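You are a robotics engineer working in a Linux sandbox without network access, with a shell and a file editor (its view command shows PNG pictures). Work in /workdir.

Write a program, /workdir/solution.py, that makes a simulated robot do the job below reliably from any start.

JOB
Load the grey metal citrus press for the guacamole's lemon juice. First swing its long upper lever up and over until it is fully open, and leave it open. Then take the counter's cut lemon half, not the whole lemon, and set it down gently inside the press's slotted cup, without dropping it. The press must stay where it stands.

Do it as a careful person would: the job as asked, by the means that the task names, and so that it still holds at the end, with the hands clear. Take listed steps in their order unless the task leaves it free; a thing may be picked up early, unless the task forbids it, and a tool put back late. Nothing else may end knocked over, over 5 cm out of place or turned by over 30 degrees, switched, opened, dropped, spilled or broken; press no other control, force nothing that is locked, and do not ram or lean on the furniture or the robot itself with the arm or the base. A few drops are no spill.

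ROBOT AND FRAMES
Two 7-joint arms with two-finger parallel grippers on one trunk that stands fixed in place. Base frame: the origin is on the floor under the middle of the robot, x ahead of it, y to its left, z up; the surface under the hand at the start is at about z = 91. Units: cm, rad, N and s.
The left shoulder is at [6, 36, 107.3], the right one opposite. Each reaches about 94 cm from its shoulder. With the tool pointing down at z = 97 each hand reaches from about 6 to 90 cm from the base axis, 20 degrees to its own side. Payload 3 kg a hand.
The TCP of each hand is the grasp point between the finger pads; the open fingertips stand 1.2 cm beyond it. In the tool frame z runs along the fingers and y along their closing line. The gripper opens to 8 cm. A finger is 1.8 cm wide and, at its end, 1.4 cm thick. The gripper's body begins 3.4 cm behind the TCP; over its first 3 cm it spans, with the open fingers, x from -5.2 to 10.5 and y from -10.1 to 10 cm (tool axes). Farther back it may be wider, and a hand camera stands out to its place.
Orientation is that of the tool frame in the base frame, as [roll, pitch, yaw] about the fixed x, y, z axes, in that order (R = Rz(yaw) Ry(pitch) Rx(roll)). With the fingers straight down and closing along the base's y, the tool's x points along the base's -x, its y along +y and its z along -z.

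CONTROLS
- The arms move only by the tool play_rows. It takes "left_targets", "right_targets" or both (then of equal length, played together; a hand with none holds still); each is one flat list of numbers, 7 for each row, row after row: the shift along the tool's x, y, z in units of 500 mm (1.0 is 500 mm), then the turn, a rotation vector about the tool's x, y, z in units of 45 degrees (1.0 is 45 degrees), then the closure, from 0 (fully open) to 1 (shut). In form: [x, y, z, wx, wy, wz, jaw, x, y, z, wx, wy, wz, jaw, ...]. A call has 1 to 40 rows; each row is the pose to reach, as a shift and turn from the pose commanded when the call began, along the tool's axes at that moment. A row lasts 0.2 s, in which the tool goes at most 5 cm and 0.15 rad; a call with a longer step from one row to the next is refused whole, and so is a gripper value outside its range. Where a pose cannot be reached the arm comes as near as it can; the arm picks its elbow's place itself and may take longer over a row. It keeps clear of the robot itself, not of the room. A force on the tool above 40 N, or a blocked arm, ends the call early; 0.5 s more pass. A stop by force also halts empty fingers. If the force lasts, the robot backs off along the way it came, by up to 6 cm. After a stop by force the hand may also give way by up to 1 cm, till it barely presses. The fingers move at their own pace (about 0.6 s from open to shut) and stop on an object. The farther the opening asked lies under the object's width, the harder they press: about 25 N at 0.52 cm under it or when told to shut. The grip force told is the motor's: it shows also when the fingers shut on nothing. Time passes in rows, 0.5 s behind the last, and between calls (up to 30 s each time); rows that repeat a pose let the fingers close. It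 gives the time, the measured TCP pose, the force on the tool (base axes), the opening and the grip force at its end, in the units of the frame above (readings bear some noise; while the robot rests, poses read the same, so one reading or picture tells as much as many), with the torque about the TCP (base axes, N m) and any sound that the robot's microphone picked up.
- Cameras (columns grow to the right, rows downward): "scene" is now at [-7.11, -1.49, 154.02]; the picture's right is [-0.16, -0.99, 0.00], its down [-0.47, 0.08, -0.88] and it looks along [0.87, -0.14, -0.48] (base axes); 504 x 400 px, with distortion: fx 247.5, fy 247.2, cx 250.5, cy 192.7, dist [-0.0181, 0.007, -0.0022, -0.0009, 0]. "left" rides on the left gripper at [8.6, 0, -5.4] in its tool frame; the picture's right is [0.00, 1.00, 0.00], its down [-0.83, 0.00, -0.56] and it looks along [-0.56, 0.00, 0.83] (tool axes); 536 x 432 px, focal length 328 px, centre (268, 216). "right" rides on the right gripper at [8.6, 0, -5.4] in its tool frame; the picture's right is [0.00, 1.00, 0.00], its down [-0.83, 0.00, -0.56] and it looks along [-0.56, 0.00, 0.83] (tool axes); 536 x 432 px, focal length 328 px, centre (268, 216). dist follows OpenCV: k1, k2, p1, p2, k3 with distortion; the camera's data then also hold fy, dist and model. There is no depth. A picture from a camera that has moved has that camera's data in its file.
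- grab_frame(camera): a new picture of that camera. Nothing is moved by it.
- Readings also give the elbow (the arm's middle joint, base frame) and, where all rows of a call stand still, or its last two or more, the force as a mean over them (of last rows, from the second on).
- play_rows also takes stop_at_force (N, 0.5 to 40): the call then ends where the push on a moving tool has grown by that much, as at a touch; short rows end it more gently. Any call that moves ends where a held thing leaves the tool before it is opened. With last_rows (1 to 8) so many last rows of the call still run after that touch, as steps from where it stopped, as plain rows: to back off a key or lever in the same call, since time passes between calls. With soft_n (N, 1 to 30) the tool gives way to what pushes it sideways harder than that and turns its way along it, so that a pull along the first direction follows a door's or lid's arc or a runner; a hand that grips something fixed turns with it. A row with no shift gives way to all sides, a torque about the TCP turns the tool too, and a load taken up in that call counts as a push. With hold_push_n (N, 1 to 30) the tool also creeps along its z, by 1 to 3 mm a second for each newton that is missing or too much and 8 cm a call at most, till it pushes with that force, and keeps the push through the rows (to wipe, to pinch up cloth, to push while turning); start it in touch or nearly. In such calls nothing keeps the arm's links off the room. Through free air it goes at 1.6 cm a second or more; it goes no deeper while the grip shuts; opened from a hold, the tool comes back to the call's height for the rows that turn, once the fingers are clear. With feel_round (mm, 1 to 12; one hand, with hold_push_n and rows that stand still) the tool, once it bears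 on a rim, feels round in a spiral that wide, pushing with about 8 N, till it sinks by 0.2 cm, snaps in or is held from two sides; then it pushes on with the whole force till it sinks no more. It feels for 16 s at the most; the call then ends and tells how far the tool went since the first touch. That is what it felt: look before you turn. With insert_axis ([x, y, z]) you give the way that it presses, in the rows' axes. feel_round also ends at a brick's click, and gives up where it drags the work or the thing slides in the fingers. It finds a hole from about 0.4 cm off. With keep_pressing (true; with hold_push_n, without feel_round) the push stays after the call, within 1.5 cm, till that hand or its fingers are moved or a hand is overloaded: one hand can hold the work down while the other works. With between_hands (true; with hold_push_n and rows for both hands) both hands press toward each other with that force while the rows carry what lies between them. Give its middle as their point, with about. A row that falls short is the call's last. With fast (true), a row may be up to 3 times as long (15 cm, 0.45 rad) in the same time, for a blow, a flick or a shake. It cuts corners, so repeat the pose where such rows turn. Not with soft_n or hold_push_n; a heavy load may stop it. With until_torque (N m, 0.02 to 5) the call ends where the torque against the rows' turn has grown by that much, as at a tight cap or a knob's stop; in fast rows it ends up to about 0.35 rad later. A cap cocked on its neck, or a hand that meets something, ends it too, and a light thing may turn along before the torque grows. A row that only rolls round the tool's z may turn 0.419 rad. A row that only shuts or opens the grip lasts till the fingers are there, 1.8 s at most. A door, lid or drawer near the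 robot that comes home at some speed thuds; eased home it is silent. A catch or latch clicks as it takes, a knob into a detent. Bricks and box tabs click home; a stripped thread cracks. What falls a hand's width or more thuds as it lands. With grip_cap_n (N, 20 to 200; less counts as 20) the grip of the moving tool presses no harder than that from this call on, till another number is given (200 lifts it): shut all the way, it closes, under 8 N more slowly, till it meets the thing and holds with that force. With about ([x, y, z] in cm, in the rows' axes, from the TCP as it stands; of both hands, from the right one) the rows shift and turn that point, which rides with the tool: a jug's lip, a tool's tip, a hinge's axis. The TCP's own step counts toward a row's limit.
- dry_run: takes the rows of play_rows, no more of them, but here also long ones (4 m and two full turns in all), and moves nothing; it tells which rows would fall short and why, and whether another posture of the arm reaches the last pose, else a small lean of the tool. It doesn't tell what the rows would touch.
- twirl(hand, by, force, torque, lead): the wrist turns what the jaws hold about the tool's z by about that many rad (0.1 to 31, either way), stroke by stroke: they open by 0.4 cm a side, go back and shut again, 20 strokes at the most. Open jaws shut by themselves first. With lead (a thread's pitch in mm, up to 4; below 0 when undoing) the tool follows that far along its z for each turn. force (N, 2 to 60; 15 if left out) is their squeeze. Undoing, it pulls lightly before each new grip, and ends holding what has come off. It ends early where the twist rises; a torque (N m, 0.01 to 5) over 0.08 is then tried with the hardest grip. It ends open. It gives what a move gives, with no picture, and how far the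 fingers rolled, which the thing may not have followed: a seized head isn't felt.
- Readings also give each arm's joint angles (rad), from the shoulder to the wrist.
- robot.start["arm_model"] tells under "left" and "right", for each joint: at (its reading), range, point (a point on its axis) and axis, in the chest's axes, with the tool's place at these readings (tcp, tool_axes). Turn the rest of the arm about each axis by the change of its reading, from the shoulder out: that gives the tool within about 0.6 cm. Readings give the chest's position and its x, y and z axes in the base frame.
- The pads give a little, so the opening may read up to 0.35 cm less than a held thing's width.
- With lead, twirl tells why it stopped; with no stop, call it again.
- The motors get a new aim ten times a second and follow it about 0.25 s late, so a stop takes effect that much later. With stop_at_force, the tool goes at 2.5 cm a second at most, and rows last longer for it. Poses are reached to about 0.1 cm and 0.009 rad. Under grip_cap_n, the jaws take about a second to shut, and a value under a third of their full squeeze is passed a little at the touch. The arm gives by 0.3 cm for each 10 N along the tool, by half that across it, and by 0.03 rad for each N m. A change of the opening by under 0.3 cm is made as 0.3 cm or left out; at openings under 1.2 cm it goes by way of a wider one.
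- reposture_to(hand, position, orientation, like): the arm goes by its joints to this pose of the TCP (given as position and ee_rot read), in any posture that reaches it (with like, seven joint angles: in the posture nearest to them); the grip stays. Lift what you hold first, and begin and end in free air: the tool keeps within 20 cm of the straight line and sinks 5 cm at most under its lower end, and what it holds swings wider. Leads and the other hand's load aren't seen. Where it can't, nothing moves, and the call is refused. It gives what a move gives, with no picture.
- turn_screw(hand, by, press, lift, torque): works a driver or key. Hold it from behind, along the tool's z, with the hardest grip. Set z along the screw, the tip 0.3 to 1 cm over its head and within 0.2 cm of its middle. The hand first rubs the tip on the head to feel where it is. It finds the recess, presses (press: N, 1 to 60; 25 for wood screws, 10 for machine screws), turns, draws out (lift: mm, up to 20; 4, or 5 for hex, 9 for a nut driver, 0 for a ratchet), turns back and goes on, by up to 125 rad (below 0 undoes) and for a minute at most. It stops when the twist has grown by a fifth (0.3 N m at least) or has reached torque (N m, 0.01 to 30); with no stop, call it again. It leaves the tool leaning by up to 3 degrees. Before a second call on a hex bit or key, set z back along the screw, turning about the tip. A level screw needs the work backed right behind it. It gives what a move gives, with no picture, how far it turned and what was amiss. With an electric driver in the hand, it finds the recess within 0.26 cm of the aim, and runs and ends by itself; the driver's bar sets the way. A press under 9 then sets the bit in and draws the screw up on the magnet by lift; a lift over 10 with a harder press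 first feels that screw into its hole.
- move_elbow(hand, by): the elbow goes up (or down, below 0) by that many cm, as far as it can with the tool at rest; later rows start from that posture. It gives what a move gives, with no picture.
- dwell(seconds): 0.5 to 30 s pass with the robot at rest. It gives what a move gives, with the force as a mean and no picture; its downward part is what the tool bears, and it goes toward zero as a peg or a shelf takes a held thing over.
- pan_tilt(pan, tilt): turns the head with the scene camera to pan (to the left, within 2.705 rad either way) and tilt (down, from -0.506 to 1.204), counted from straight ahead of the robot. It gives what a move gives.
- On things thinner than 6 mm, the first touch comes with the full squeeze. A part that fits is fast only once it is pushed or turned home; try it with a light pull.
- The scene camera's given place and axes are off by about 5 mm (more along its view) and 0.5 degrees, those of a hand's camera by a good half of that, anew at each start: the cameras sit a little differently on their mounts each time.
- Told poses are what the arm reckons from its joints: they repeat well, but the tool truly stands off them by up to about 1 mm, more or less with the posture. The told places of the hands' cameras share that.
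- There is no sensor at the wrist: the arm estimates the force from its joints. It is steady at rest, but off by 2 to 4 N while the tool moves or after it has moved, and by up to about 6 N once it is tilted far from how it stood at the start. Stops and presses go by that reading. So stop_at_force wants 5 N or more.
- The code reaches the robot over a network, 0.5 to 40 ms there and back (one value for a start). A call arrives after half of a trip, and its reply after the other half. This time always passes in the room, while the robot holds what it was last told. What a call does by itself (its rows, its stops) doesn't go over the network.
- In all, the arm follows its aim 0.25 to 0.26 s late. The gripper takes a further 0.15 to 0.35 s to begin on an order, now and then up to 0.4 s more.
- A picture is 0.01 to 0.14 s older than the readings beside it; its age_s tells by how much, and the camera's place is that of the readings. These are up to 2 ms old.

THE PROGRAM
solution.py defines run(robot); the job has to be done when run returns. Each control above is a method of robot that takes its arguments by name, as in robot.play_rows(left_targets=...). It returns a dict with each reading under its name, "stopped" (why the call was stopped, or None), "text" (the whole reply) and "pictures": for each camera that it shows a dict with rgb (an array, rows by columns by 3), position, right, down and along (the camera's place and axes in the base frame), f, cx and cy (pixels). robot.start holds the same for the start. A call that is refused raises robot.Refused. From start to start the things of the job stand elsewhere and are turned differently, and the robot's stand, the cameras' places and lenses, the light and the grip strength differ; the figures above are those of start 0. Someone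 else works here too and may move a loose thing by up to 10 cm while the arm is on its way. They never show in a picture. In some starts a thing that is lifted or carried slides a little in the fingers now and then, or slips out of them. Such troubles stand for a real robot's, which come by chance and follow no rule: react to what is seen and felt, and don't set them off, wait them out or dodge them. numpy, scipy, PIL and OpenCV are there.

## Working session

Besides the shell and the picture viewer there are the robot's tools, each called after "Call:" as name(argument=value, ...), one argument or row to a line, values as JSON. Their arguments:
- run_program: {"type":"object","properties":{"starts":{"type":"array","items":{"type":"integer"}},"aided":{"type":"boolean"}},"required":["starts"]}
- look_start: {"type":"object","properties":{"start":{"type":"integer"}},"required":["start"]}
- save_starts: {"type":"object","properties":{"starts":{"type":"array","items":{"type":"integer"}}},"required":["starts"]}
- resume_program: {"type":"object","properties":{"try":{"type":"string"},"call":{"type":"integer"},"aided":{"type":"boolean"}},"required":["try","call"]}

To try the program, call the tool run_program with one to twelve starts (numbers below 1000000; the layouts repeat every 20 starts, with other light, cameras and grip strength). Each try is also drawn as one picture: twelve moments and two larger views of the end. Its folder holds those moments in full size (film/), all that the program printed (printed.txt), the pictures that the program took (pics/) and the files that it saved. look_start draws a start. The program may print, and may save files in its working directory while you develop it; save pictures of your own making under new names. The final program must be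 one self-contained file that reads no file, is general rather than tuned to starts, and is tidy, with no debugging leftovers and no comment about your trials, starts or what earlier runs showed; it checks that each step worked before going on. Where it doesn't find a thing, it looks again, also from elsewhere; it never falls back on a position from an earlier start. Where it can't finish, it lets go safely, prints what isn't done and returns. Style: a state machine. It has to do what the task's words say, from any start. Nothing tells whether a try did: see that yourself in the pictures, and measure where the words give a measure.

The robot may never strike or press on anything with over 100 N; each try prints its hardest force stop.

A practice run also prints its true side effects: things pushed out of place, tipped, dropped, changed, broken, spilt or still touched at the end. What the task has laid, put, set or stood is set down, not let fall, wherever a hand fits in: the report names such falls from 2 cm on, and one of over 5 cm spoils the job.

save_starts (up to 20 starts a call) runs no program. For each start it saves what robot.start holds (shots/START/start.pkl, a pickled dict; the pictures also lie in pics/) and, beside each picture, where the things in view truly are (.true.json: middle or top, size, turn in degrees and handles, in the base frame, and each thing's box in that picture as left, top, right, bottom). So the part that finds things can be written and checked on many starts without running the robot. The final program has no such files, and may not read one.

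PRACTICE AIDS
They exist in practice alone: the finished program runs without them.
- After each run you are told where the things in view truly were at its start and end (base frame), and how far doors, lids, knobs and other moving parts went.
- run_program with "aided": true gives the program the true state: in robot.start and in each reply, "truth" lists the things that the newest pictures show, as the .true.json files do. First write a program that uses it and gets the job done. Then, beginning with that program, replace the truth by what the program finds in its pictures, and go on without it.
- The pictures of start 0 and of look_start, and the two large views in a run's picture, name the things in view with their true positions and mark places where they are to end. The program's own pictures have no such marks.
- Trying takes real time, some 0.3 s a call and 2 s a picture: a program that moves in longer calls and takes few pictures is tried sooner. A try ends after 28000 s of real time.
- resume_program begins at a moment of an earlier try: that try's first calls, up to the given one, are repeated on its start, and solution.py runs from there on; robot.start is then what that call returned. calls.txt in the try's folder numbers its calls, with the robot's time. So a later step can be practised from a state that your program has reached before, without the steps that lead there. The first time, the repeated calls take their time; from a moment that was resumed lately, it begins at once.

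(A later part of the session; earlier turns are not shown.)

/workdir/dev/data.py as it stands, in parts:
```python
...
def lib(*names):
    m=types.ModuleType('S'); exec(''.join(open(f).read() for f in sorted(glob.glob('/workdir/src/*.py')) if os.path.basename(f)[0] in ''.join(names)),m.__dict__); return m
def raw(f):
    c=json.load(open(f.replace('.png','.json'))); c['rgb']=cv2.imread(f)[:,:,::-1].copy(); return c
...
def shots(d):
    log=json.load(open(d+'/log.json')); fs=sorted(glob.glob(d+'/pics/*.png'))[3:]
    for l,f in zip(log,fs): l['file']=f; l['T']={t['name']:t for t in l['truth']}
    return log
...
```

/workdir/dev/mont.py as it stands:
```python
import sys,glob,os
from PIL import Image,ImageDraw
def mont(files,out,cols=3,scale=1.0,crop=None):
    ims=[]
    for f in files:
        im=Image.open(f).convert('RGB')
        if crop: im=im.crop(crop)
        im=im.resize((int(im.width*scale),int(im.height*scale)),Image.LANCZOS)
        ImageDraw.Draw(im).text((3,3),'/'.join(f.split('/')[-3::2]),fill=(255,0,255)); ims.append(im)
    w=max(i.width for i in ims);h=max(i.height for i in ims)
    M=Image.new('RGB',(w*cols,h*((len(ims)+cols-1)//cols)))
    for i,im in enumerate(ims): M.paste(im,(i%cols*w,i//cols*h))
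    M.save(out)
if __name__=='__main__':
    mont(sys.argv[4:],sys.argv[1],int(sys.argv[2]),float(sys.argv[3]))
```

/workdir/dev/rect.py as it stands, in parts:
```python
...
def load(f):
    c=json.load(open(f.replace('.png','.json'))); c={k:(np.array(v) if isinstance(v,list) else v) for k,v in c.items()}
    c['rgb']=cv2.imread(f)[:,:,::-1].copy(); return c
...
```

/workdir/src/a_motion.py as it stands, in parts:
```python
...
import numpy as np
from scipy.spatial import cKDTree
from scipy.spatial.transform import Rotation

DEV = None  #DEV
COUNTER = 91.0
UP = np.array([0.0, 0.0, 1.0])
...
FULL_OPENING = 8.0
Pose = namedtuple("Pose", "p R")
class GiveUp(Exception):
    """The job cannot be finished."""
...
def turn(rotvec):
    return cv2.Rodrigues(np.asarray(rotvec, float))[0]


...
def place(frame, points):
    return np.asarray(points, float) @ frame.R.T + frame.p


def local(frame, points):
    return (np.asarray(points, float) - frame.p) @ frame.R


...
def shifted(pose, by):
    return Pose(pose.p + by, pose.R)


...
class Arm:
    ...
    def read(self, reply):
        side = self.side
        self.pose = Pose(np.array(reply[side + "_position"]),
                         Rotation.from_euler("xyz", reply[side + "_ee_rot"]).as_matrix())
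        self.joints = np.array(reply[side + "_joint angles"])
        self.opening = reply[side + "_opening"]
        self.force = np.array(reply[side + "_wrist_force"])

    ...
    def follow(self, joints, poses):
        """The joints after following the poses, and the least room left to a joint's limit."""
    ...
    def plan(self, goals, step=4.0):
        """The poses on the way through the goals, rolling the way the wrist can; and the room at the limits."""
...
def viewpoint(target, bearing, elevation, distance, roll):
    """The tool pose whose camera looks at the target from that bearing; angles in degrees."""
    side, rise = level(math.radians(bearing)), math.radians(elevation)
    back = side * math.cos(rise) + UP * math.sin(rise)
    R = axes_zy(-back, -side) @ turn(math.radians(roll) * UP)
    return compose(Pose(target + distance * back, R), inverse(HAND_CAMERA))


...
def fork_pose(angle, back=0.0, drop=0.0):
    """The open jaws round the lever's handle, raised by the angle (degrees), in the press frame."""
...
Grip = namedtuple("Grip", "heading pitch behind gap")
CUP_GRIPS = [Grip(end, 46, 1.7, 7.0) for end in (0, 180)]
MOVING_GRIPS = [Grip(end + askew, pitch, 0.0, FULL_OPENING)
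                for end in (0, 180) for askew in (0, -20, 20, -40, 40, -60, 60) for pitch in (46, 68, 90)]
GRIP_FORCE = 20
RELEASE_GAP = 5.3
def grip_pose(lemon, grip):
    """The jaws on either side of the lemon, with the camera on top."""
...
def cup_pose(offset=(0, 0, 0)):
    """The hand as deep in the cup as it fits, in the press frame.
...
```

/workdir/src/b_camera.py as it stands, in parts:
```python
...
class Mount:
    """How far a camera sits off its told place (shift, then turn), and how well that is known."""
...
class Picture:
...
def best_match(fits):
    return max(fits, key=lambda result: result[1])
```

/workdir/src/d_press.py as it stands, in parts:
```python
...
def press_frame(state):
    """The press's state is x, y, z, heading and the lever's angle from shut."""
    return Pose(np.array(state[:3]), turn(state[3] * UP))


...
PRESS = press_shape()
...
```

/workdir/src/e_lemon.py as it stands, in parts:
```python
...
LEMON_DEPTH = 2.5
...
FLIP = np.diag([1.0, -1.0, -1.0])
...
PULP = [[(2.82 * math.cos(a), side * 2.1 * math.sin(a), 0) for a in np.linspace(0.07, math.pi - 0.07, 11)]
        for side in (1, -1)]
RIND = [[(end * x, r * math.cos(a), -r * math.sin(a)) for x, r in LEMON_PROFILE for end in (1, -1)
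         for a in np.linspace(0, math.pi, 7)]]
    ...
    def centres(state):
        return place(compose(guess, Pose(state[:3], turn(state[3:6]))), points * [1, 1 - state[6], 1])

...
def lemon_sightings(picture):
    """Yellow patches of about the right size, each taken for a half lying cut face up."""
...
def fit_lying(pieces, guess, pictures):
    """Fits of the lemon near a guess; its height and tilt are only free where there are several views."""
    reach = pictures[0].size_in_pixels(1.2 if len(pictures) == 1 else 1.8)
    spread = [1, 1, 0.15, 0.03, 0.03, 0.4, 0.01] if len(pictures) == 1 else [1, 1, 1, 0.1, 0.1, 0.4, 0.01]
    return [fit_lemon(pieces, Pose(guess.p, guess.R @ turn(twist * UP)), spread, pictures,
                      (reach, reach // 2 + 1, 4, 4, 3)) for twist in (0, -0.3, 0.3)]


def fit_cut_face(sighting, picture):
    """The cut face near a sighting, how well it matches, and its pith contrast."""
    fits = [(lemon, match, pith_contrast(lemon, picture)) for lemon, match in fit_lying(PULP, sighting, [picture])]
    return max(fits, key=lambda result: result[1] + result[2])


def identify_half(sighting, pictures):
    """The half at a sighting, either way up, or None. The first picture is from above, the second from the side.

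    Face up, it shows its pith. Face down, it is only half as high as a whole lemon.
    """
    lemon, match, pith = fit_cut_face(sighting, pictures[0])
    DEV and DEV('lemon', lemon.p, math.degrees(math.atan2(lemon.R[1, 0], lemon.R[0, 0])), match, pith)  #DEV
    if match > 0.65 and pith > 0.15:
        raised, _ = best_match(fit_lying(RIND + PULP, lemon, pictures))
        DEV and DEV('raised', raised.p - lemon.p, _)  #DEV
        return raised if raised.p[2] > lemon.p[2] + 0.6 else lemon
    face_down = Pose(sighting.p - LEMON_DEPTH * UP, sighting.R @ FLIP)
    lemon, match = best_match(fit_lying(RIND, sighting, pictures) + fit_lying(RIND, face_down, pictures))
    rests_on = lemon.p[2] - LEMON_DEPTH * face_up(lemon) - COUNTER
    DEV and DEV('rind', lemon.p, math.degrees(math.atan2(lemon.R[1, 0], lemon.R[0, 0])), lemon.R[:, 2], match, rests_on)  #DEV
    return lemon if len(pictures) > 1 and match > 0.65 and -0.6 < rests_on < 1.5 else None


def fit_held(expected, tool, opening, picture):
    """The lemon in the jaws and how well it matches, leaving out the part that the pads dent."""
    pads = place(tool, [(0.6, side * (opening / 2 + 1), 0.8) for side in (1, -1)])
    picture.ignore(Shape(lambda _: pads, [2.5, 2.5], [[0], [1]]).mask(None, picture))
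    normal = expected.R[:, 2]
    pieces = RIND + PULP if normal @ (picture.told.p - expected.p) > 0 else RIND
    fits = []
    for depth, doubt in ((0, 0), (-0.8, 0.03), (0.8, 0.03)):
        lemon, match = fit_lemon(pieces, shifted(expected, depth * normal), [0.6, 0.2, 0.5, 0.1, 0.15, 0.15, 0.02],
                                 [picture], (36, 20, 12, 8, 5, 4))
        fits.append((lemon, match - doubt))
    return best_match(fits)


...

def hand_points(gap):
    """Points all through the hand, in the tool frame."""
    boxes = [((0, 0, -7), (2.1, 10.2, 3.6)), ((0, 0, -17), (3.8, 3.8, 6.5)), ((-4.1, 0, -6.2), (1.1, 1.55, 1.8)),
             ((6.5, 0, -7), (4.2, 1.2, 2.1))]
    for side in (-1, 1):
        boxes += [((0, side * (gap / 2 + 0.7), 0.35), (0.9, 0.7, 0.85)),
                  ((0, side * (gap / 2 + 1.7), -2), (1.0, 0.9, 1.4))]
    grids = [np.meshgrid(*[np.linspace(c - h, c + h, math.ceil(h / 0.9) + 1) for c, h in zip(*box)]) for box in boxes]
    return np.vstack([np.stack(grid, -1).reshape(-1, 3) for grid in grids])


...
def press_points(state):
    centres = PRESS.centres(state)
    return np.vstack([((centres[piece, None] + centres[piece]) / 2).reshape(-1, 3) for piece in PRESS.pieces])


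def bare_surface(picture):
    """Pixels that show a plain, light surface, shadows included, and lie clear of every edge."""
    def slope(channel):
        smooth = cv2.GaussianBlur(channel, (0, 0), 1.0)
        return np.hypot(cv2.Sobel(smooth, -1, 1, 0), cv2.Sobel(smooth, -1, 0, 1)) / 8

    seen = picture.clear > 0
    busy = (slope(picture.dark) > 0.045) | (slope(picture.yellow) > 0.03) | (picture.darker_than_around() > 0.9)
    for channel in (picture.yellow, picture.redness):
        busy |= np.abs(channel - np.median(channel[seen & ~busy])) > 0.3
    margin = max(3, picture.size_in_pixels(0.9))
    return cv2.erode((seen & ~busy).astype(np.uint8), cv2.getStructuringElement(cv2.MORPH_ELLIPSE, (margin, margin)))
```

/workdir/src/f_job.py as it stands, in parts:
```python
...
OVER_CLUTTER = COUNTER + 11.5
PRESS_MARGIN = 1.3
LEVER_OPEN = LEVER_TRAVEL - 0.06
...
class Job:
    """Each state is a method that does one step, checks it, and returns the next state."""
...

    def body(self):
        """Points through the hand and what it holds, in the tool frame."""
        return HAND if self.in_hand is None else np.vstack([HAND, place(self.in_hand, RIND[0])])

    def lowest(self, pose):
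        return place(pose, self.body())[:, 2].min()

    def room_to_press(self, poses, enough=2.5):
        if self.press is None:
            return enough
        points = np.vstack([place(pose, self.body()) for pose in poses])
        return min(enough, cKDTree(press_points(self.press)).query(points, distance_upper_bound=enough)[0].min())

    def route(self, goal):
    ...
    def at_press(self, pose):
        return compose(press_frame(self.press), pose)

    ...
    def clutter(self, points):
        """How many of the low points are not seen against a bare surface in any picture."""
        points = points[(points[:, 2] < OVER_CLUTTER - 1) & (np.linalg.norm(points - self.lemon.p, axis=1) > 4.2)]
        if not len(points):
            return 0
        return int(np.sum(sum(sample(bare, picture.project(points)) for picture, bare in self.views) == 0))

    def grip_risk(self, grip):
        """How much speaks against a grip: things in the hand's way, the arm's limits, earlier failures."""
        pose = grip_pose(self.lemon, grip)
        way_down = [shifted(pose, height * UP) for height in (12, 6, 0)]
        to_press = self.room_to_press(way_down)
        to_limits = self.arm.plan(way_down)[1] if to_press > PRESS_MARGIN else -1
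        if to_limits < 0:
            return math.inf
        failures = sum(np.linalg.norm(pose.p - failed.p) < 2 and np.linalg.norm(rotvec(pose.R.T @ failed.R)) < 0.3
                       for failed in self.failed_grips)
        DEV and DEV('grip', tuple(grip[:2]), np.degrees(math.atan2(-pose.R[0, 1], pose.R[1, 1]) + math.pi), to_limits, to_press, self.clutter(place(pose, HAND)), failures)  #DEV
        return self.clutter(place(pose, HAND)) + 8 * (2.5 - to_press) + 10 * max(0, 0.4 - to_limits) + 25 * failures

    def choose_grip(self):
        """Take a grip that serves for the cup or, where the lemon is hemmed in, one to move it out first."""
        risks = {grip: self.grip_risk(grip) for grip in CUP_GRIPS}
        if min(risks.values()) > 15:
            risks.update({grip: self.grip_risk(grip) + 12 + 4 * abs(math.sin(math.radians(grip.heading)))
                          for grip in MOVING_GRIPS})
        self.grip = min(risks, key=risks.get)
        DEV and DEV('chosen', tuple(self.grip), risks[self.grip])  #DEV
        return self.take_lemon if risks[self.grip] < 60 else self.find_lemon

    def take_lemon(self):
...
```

```bash
cd /workdir && cat > dev/rd.sh <<'E'
#!/bin/bash
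# log from the first line matching $2 on, without the noise
sed -n "/$2/,\$p" $1/dev.txt | sed -E 's/ F \[[^]]*\] T \([^)]*\)//; s/PIC [0-9]+ (left|right) \[[^]]*\]( [0-9.]+ -?[0-9.]+)?//' | cut -c7-${3:-130} | grep -vE '^ *$|^refit|^grip |^STATE (lift|take|choose|release|withdraw)' | uniq | tr '\n' ';'; echo
E
chmod +x dev/rd.sh; for s in 0 6 7 138; do echo == $s; dev/rd.sh runs/016_start$s INJECT 100; done; echo == 9; dev/rd.sh runs/016_start9 INJECT 100 | cut -c1-900; f=$(ls runs/016_start9/pics/*left.png | tail -2); python3 dev/mont.py /tmp/b.png 2 1 $f
```

```text
== 0
INJECT slip 10 18 [67.58 5.41 109.63];STATE regain_control;STATE inspect_press; L [68.10 -4.50 91.90];cup 0.00 0.00;STATE find_lemon; L [68.10 -4.50 91.90];sightings (([67.10 -3.70] 0.97 -0.27)); L [68.10 -4.50 91.90];lemon [67.76 -4.17 93.54] -81.75 0.88 -0.05;rind [68.24 -4.59 90.87] -87.79 [-0.05 0.01 -1.00] 1.00 -0.13; L [68.10 -4.50 91.90];chosen (40 46 0.00 8.00) 16.57; L [68.10 -4.50 91.90];last look [-0.12 -0.01 0.22] 0.94;STATE set_aside;spot [60.00 -4.00 91.00] 0 0.35 True;STATE inspect_press; L [60.00 -4.00 91.90];cup 0.00 0.00;STATE find_lemon; L [60.00 -4.00 91.90];sightings (([59.40 -3.50] 1.00 -0.27) ([63.10 30.50] 0.13 -0.01)); L [60.00 -4.00 91.90];lemon [59.63 -3.73 93.54] 24.56 0.97 -0.34;rind [60.09 -4.05 90.94] 20.68 [-0.03 0.04 -1.00] 1.00 -0.06; L [60.00 -4.00 91.90];chosen (0 46 1.70 7.00) 0.00; L [60.00 -4.00 91.90];last look [-0.04 -0.01 0.16] 0.93; L [60.00 -4.00 95.00] true-in-hand [-0.02 -0.04 -0.01];in hand [0.31 0.05 0.42] [1.25 -6.52 0.91] 0.95 3.62;fit cup 3.87 0.29;STATE carry_lemon; L [81.20 9.50 108.80] true-in-hand [-0.51 -0.08 -0.30];in hand [-0.25 -0.13 -0.71] [-0.20 0.02 0.67] 0.89 3.62;fit cup 3.97 0.17;stayed [0.02 0.21 -0.00 0.01 -0.00] 0.67 0.29;STATE lower_lemon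; L [82.50 -2.80 103.30] true-in-hand [-0.33 -0.00 0.47] in press [4.15 -0.52 12.25];in hand [-0.03 0.02 0.01] [0.01 -0.45 1.60] 0.83 3.62;fit cup 4.03 0.16;STATE inspect_press; L [81.30 -3.50 95.40] in press [2.96 0.20 4.35];cup 25.69 0.06;
== 6
INJECT slip 9 25 [60.79 2.98 109.38];STATE regain_control;STATE inspect_press; L [67.90 -4.30 91.90];cup 0.00 0.00;STATE find_lemon; L [67.90 -4.30 91.90];sightings (([66.70 -3.80] 0.97 0.08)); L [67.90 -4.30 91.90];lemon [67.51 -4.19 93.55] -44.02 0.92 0.30;raised [0.29 -0.11 -1.66] 0.59; L [67.90 -4.30 91.90];chosen (0 46 1.70 7.00) 0.00; L [67.90 -4.30 91.90];last look [0.42 -0.21 -0.03] 0.58; L [67.90 -4.30 94.70] true-in-hand [-0.11 0.08 -0.93];in hand [-0.81 0.13 0.71] [-2.84 11.94 -1.88] 0.35 2.88;fit cup 4.86 -0.42;STATE set_aside;spot [64.00 0.00 91.00] 0 0.35 True;SHORT 0.62 0.01 stopped in row 5 (left hand): the force on the tool changed by as much as was ;STATE inspect_press; L [64.10 -0.10 91.90];cup 0.00 0.00;STATE find_lemon; L [64.10 -0.10 91.90];sightings (([63.50 0.10] 0.89 -0.12) ([62.90 32.10] 0.04 -0.00)); L [64.10 -0.10 91.90];lemon [63.67 0.07 93.55] 15.46 0.95 -0.27;rind [64.13 -0.18 90.90] 16.90 [-0.03 0.03 -1.00] 1.00 -0.10; L [64.10 -0.10 91.90];chosen (0 46 1.70 7.00) 0.00; L [64.10 -0.10 91.90];last look [-0.04 0.05 0.16] 0.92; L [64.10 -0.10 94.90] true-in-hand [-0.11 -0.02 -0.07];in hand [-0.09 -0.02 -0.52] [-0.64 -6.00 0.69] 0.95 3.67;fit cup 4.19 -0.00;STATE carry_lemon; L [81.50 9.60 108.60] true-in-hand [-0.10 -0.02 0.42];in hand [0.03 -0.10 0.06] [0.18 0.05 0.04] 0.87 3.66;fit cup 4.16 0.11;stayed [-0.05 0.09 0.00 0.00 0.00] 0.61 0.18;STATE lower_lemon; L [82.70 -2.70 103.00] true-in-hand [-0.10 0.09 0.30] in press [4.36 -0.65 11.92];in hand [-0.04 0.05 -0.05] [0.04 2.89 1.33] 0.85 3.66;fit cup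 4.19 0.04;STATE inspect_press; L [81.30 -3.50 95.50] in press [2.99 0.20 4.42];cup 26.94 0.06;
== 7
INJECT slip 9 18 [66.52 11.16 109.56];STATE regain_control;STATE inspect_press; L [69.80 8.90 92.60];cup 0.00 0.00;STATE find_lemon; L [69.80 8.90 92.60];sightings (([69.40 8.90] 0.43 -0.01)); L [69.80 8.90 92.60];lemon [69.82 8.85 93.49] 35.23 0.87 0.29;raised [-0.11 -0.02 0.04] 0.59; L [69.80 8.90 92.60];chosen (0 46 1.70 7.00) 1.00; L [69.80 8.90 92.60];last look [-0.05 0.05 -0.04] 0.97; L [69.80 8.90 95.30] true-in-hand [0.03 0.03 -0.20];in hand [-0.02 0.01 0.09] [-1.00 -4.39 0.03] 0.81 3.74;fit cup 3.98 -0.18;STATE carry_lemon; L [81.20 9.10 108.70] true-in-hand [-0.03 -0.01 -0.41];in hand [-0.13 -0.06 0.00] [0.48 -4.10 -1.55] 0.80 3.74;fit cup 4.14 -0.26;stayed [-0.04 0.12 0.00 0.00 0.00] 0.64 0.18;STATE lower_lemon; L [82.50 -3.20 103.20] true-in-hand [-0.08 0.05 -0.40] in press [3.85 -0.71 12.18];in hand [0.00 0.07 0.13] [1.29 -2.25 0.02] 0.79 3.74;fit cup 4.15 -0.30;STATE inspect_press; L [80.50 -4.30 96.60] in press [1.93 0.53 5.58];cup 16.56 0.06;
== 138
INJECT slip 20 28 [74.51 7.34 109.97];STATE regain_control;STATE inspect_press; L [77.20 1.70 92.60];cup 0.00 0.94;STATE find_lemon; L [77.20 1.70 92.60];sightings (([77.10 1.70] 0.94 0.28)); L [77.20 1.70 92.60];lemon [77.24 1.71 93.48] -108.91 0.90 0.34;raised [-0.07 0.10 0.08] 0.69; L [77.20 1.70 92.60];chosen (60 46 0.00 8.00) 31.09; L [77.20 1.70 92.60];last look [0.01 0.01 -0.09] 0.95;STATE set_aside;spot [60.00 0.00 91.00] 0 0.35 True;STATE inspect_press; L [60.00 -0.10 92.60];cup 0.00 0.00;STATE find_lemon; L [60.00 -0.10 92.60];sightings (([60.00 -0.10] 0.52 0.15)); L [60.00 -0.10 92.60];lemon [60.05 -0.08 93.49] 21.16 0.78 0.26;raised [-0.21 0.00 0.09] 0.55; L [60.00 -0.10 92.60];chosen (0 46 1.70 7.00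) 0.00; L [60.00 -0.10 92.60];last look [-0.01 0.05 -0.07] 0.96; L [60.00 0.00 95.40] true-in-hand [0.00 -0.00 -0.13];in hand [-0.04 0.06 0.07] [0.53 -3.25 -0.18] 0.82 3.81;fit cup 4.00 -0.08;STATE carry_lemon; L [82.20 9.00 108.70] true-in-hand [-0.06 -0.08 -0.16];in hand [-0.07 -0.08 0.02] [1.38 -3.17 -1.23] 0.80 3.81;fit cup 4.09 -0.13;stayed [-0.02 -0.02 0.00 0.00 0.00] 0.63 0.06;STATE lower_lemon; L [83.10 -3.30 103.00] true-in-hand [0.00 -0.06 -0.13] in press [4.16 -0.61 12.05];in hand [-0.05 0.02 0.21] [1.01 -4.42 -0.01] 0.79 3.78;fit cup 4.17 -0.30;STATE inspect_press; L [80.70 -4.60 96.50] in press [1.82 0.79 5.55];cup 29.50 0.62;
== 9
INJECT slip 20 32 [73.09 0.58 109.83];STATE regain_control;STATE inspect_press; L [83.90 -1.50 91.90];cup 0.00 0.00;STATE find_lemon; L [83.90 -1.50 91.90];sightings (([81.90 -1.60] 0.70 -0.05)); L [83.90 -1.50 91.90];lemon [82.89 -1.30 93.49] 45.51 0.75 -0.18;rind [83.98 -1.45 90.96] 16.05 [-0.00 0.01 -1.00] 0.83 -0.04; L [83.90 -1.50 91.90];chosen (0 46 1.70 7.00) inf;STATE find_lemon; L [83.90 -1.50 91.90];sightings (([82.80 -1.10] 0.98 -0.12)); L [83.90 -1.50 91.90];lemon [82.89 -1.22 93.48] 46.54 0.72 -0.24;rind [83.95 -1.46 90.96] 15.58 [-0.01 0.01 -1.00] 0.82 -0.04; L [83.90 -1.50 91.90];chosen (0 46 1.70 7.00) inf;STATE find_lemon; L [83.90 -1.50 91.90];sightings (([82.80 -1.00] 1.00 -0.18)); L [83.90 -1.50 91.90];lemon [82.88 -1.26 93.48] 40.90 0.75 -0.25;rind [83.94 -1.49 90.96] 15.93 [-0.01 0.01 -1.00] 0.83 -0.04; L [83.90 -1.50 91.90];chosen (0 46 1.70 7.00) inf;STATE find_le
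```

View /tmp/b.png

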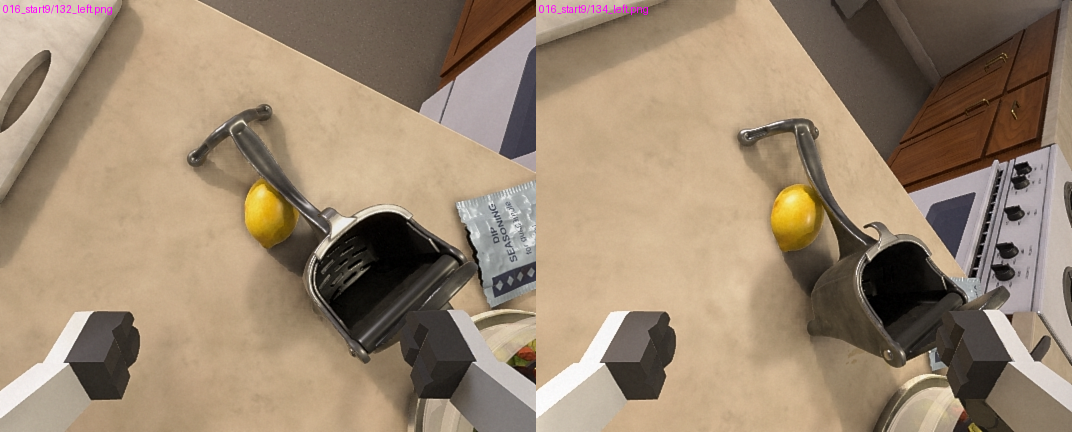

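```bash
cd /workdir && grep -E 'PIC|INJECT|STATE (take|set)' runs/016_start138/dev.txt | sed -E 's/.*PIC ([0-9]+).* T \(([^)]*)\) ([0-9.]+).*/\1 \2 \3/' | cut -c1-60 | tr '\n' ';' ; echo; cat > dev/t30.py <<'E'
from data import *
S=lib('abcdef'); np.set_printoptions(precision=2,suppress=True,linewidth=200); rng=np.random.default_rng(1)
class R: start=pickle.load(open('shots/0/start.pkl','rb'))
J=S.Job(R); J.press=np.array([80,-6.2,91,1.08,S.LEVER_TRAVEL]); F=S.press_frame(J.press)
v=S.viewpoint(np.array([72,0,93.]),150,50,28,110); poses,_=J.arm.plan([v]); J.arm.joints,_=J.arm.follow(J.arm.joints,poses); J.arm.aim=v
PP=S.press_points(J.press); PP=PP[PP[:,2]<93.5]; tree=S.cKDTree(S.press_points(J.press))
G=[S.Grip(e+a,p,b,8) for e in (0,180) for a in (0,-20,20,-40,40,-60,60) for p in (35,46,68,90) for b in (0,1.5)]
res=[]
while len(res)<70:
    up=rng.random()<.5; c=S.place(F,[rng.uniform(-6,20),rng.uniform(0,9),2.5*up]); L=S.Pose(c,S.turn(rng.uniform(0,7)*S.UP)@(np.eye(3) if up else S.FLIP))
    dist=S.cKDTree(PP).query(S.place(L,S.RIND[0]))[0].min()
    if not .4<dist<3 or (0<S.local(F,c)[0]<5 and S.local(F,c)[1]<5): continue
    row=[]
    for g in G:
        p=S.grip_pose(L,g); way=[S.shifted(p,h*S.UP) for h in (12,6,0)]
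        r=min(2.5,tree.query(np.vstack([S.place(w,S.HAND) for w in way]),distance_upper_bound=2.5)[0].min())
        if J.lowest(p)<91.1: r=0
        row.append(r if r>.9 and J.arm.plan(way)[1]>=0 else 0)
    res.append(row)
res=np.array(res)
for name,sel in (('now',lambda g:g.behind==0 and g.pitch>40),('+behind',lambda g:g.pitch>40),('+behind46',lambda g:g.pitch>40 and (g.behind==0 or g.pitch==46)),('all',lambda g:True)):
    b=res[:,[sel(g) for g in G]].max(1); print(name,[(m,round((b>m).mean(),2)) for m in (1.0,1.3,1.8)])
E
time python3 dev/t30.py
cat > dev/t31.py <<'E'
from data import *
S=lib('abcdef'); np.set_printoptions(precision=2,suppress=True,linewidth=200)
def pic(l):
    m=S.Mount(); m.error=np.array(l['mount']); return S.Picture(raw(l['file']),m,l['gap'])
for d in sorted(glob.glob('runs/01[56]_*')):
    L=shots(d); n=0
    for i,l in enumerate(L):
        if l['cam']=='right' and n<3:
            n+=1; P=[pic(x) for x in L[i-2:i]]; c=np.array(L[i-2]['T']['lemon half']['centre'])
            g=min(S.lemon_sightings(P[0]),key=lambda s:np.linalg.norm(s.p-c))
            f,m=S.best_match(S.fit_lying(S.RIND,S.Pose(g.p-2.5*S.UP,g.R@S.FLIP),P))
            print('%s %.2f %.1f;'%('up' if c[2]>92.3 else 'DOWN',m,f.p[2]-91),end=' ')
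E
python3 dev/t31.py
```

```text
1 80.00 -6.20 100.20 1.10;2 80.00 -6.20 100.20 1.10;3 80.00 -6.20 100.20 1.10;4 80.00 -6.20 100.20 1.10;5 80.00 -6.20 100.20 1.10;6 80.00 -6.20 100.20 1.08;7 80.00 -6.20 100.20 1.08;8 80.00 -6.20 100.20 1.08;9 80.00 -6.20 100.20 1.08;10 80.00 -6.20 100.20 1.08;11 80.00 -6.20 100.20 1.08;  3.9 STATE take_lemon;12 80.00 -6.20 100.20 1.08;  4.0 STATE set_aside;13 80.00 -6.20 100.20 1.08;14 80.00 -6.20 100.20 1.08;15 80.00 -6.20 100.20 1.08;16 80.00 -6.20 100.20 1.08;17 80.00 -6.20 100.20 1.08;18 80.00 -6.20 100.20 1.08;  4.9 STATE take_lemon;19 80.00 -6.20 100.20 1.08;20 80.00 -6.20 100.20 1.08;  5.2 INJECT slip 20 28 [74.51 7.34 109.97];21 80.00 -6.20 100.20 1.08;22 80.00 -6.20 100.20 1.08;23 80.00 -6.20 100.20 1.08;24 80.00 -6.20 100.20 1.08;25 80.00 -6.20 100.20 1.08;26 80.00 -6.20 100.20 1.08;  6.0 STATE take_lemon;27 80.00 -6.20 100.20 1.08;  6.2 STATE set_aside;28 80.40 -6.60 100.20 1.04;29 80.40 -6.60 100.20 1.04;30 80.40 -6.60 100.20 1.04;31 80.40 -6.60 100.20 1.04;32 80.40 -6.60 100.20 1.04;33 80.40 -6.60 100.20 1.04;  7.1 STATE take_lemon;34 80.40 -6.60 100.20 1.04;35 80.40 -6.60 100.20 1.04;36 80.40 -6.60 100.20 1.04;37 80.40 -6.60 100.20 1.04;38 80.40 -6.60 100.20 1.04;39 80.40 -6.60 100.20 1.04;
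now [(1.0, np.float64(0.5)), (1.3, np.float64(0.4)), (1.8, np.float64(0.3))]
+behind [(1.0, np.float64(0.66)), (1.3, np.float64(0.61)), (1.8, np.float64(0.54))]
+behind46 [(1.0, np.float64(0.66)), (1.3, np.float64(0.61)), (1.8, np.float64(0.54))]
all [(1.0, np.float64(0.69)), (1.3, np.float64(0.63)), (1.8, np.float64(0.57))]
up 0.64 1.5; up 0.62 1.4; up 0.70 1.1; up 0.62 1.6; DOWN 1.00 -0.1; DOWN 1.00 -0.1; up 0.73 1.4; up 0.68 1.1; up 0.62 1.5; up 0.59 1.4; up 0.75 1.4; up 0.51 1.2; DOWN 0.99 -0.1; DOWN 1.00 -0.1; up 0.68 1.5; up 0.65 1.4; up 0.71 1.4; DOWN 0.83 -0.0; DOWN 0.82 -0.0; 
real	1m4.365s
user	1m4.174s
sys	0m0.064s
```

```bash
cd /workdir && python3 - <<'E'
def edit(path,*pairs):
    f=open(path).read()
    for a,b in pairs:
        assert f.count(a)==1,a
        f=f.replace(a,b)
    open(path,'w').write(f)
e=open('src/e_lemon.py').read()
i=e.index('def hand_points'); j=e.index('def bare_surface')
e=e[:i]+'''# The open hand as boxes (middle, half sizes) in the tool frame: body, wrist, plug, camera and fingers.
HAND_BOXES = np.array([((0, 0, -7), (2.1, 10.2, 3.6)), ((0, 0, -17), (3.8, 3.8, 6.5)),
                       ((-4.1, 0, -6.2), (1.1, 1.55, 1.8)), ((6.5, 0, -7), (4.2, 1.2, 2.1)),
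                       ((0, 4.7, 0.35), (0.9, 0.7, 0.85)), ((0, 5.7, -2), (1.0, 0.9, 1.4)),
                       ((0, -4.7, 0.35), (0.9, 0.7, 0.85)), ((0, -5.7, -2), (1.0, 0.9, 1.4))])


def box_points(middle, half):
    steps = [np.linspace(c - h, c + h, math.ceil(h / 0.9) + 1) for c, h in zip(middle, half)]
    return np.stack(np.meshgrid(*steps), -1).reshape(-1, 3)


HAND = np.vstack([box_points(*box) for box in HAND_BOXES])


def press_balls(state):
    """Balls that fill the press closely: their centres and radii."""
    balls = np.column_stack([PRESS.centres(state), PRESS.radii])
    pairs = np.array(sorted({(i, j) for piece in PRESS.pieces for i in piece for j in piece if i < j}))
    filled = np.vstack([share * balls[pairs[:, 0]] + (1 - share) * balls[pairs[:, 1]] for share in np.linspace(0, 1, 7)])
    filled = filled[np.unique(np.round(filled[:, :3] / 0.5), axis=0, return_index=True)[1]]
    return filled[:, :3], filled[:, 3]


def clearance(boxes, poses, centres, radii):
    """The least distance between the balls and the boxes, with the tool at each of the poses."""
    least = math.inf
    for pose in poses:
        beyond = np.abs(local(pose, centres)[:, None] - boxes[:, 0]) - boxes[:, 1]
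        least = min(least, (np.linalg.norm(np.maximum(beyond, 0), axis=2).min(1) - radii).min())
    return least


'''+e[j:]
i=e.index('def identify_half'); j=e.index('def fit_held')
e=e[:i]+'''def identify_half(sighting, pictures):
    """The half at a sighting, either way up, or None. The first picture is from above, the second from the side.

    Face down, it is only half as high as a whole lemon. Face up, it shows its pith.
    """
    if len(pictures) > 1:
        lemon, match = best_match(fit_lying(RIND, Pose(sighting.p - LEMON_DEPTH * UP, sighting.R @ FLIP), pictures))
        height = lemon.p[2] - COUNTER
        DEV and DEV('face down', lemon.p, math.degrees(math.atan2(lemon.R[1, 0], lemon.R[0, 0])), match)  #DEV
        if -0.6 < height < 1.5 and match > 0.72 + 0.15 * abs(height):
            return lemon
    lemon, match, pith = fit_cut_face(sighting, pictures[0])
    raised, raised_match = best_match(fit_lying(RIND + PULP, lemon, pictures))
    DEV and DEV('face up', lemon.p, math.degrees(math.atan2(lemon.R[1, 0], lemon.R[0, 0])), match, pith, raised.p - lemon.p, raised_match)  #DEV
    if pith < 0.12 or match + pith < 0.75:
        return None
    return raised if raised.p[2] > lemon.p[2] + 0.6 and raised_match > 0.45 else lemon


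'''+e[j:]
open('src/e_lemon.py','w').write(e)
edit('src/a_motion.py',('from scipy.spatial import cKDTree\n',''),
('''MOVING_GRIPS = [Grip(end + askew, pitch, 0.0, FULL_OPENING)
                for end in (0, 180) for askew in (0, -20, 20, -40, 40, -60, 60) for pitch in (46, 68, 90)]
''','''MOVING_GRIPS = [Grip(end + askew, pitch, behind, FULL_OPENING) for end in (0, 180) for askew in range(-60, 61, 20)
                for pitch, behind in ((46, 0), (68, 0), (90, 0), (46, 1.5))]
'''))
edit('src/f_job.py',('PRESS_MARGIN = 1.3','PRESS_MARGIN = 0.6\nAMPLE_ROOM = 2.0'),
('''    def body(self):
        """Points through the hand and what it holds, in the tool frame."""
        return HAND if self.in_hand is None else np.vstack([HAND, place(self.in_hand, RIND[0])])

    def lowest(self, pose):
        return place(pose, self.body())[:, 2].min()

    def room_to_press(self, poses, enough=2.5):
        if self.press is None:
            return enough
        points = np.vstack([place(pose, self.body()) for pose in poses])
        return min(enough, cKDTree(press_points(self.press)).query(points, distance_upper_bound=enough)[0].min())
''','''    def held_points(self):
        """The outside of the held lemon in the tool frame; with empty jaws, just the grasp point."""
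        return np.zeros((1, 3)) if self.in_hand is None else place(self.in_hand, RIND[0])

    def lowest(self, pose):
        return place(pose, np.vstack([HAND, self.held_points()]))[:, 2].min()

    def room_to_press(self, poses):
        if self.press is None:
            return AMPLE_ROOM
        low, high = self.held_points().min(0), self.held_points().max(0)
        boxes = np.vstack([HAND_BOXES, [[(high + low) / 2, (high - low) / 2]]])
        return min(AMPLE_ROOM, clearance(boxes, poses, *press_balls(self.press)))
'''),
("way_down = [shifted(pose, height * UP) for height in (12, 6, 0)]\n        to_press = self.room_to_press(way_down)\n        to_limits = self.arm.plan(way_down)[1] if",
 "way_down = [shifted(pose, height * UP) for height in range(12, -1, -3)]\n        to_press = self.room_to_press(way_down)\n        to_limits = self.arm.plan(way_down[::2])[1] if"),
("        return self.clutter(place(pose, HAND)) + 8 * (2.5 - to_press) + 10 * max(0, 0.4 - to_limits) + 25 * failures",
 "        tight = 10 * (AMPLE_ROOM - to_press) + 10 * max(0, 0.4 - to_limits)\n        return self.clutter(place(pose, HAND)) + tight + 25 * failures"),
('''            risks.update({grip: self.grip_risk(grip) + 12 + 4 * abs(math.sin(math.radians(grip.heading)))
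                          for grip in MOVING_GRIPS})
''','''            for grip in MOVING_GRIPS:
                askew = abs(math.sin(math.radians(grip.heading)))
                risks[grip] = self.grip_risk(grip) + 12 + 4 * askew + 5 * grip.behind
'''),
("        return self.take_lemon if risks[self.grip] < 60 else self.find_lemon\n",
 '''        if risks[self.grip] < 70:
            return self.take_lemon
        if self.visits["choose_grip"] > self.visits["take_lemon"] + 1:
            raise GiveUp("the hand cannot get at the lemon half")
        return self.find_lemon
'''))
E
cat > dev/t32.py <<'E'
from data import *
import time
S=lib('abcdef')
class R: start=pickle.load(open('shots/0/start.pkl','rb'))
J=S.Job(R); J.press=np.array([80,-6.2,91,1.08,S.LEVER_TRAVEL]); t=time.time(); print(len(S.press_balls(J.press)[0]),time.time()-t)
S.AMPLE_ROOM=9
L=S.Pose(np.array([77.24,1.71,93.48]),S.turn(math.radians(-108.9)*S.UP)); p=S.grip_pose(L,S.Grip(60,46,0,8)); t=time.time(); print('brushed',J.room_to_press([S.shifted(p,h*S.UP) for h in (12,9,6,3,0)]),time.time()-t)
print('cup',[round(J.room_to_press([J.at_press(S.cup_pose(o))]),2) for o in [S.BEFORE_CUP]+S.CUP_WAY])
J.press[4]=0; print('fork',[round(J.room_to_press([J.at_press(S.fork_pose(a,back=8,drop=.6))]),2) for a in (0,)])
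for a in (30,60,90,120,135,140):
    J.press[4]=math.radians(a); print(a,round(J.room_to_press([J.at_press(S.fork_pose(a,back=8,drop=.6))]),2),end='; ')
E
python3 dev/t32.py
```

```text
1074 0.00415492057800293
brushed 1.7159051488863772 0.006745815277099609
cup [9, np.float64(3.85), np.float64(1.25), np.float64(0.64), np.float64(0.45), np.float64(-0.46)]
fork [np.float64(6.51)]
30 6.48; 60 6.31; 90 6.29; 120 6.43; 135 6.52; 140 6.55; 
```

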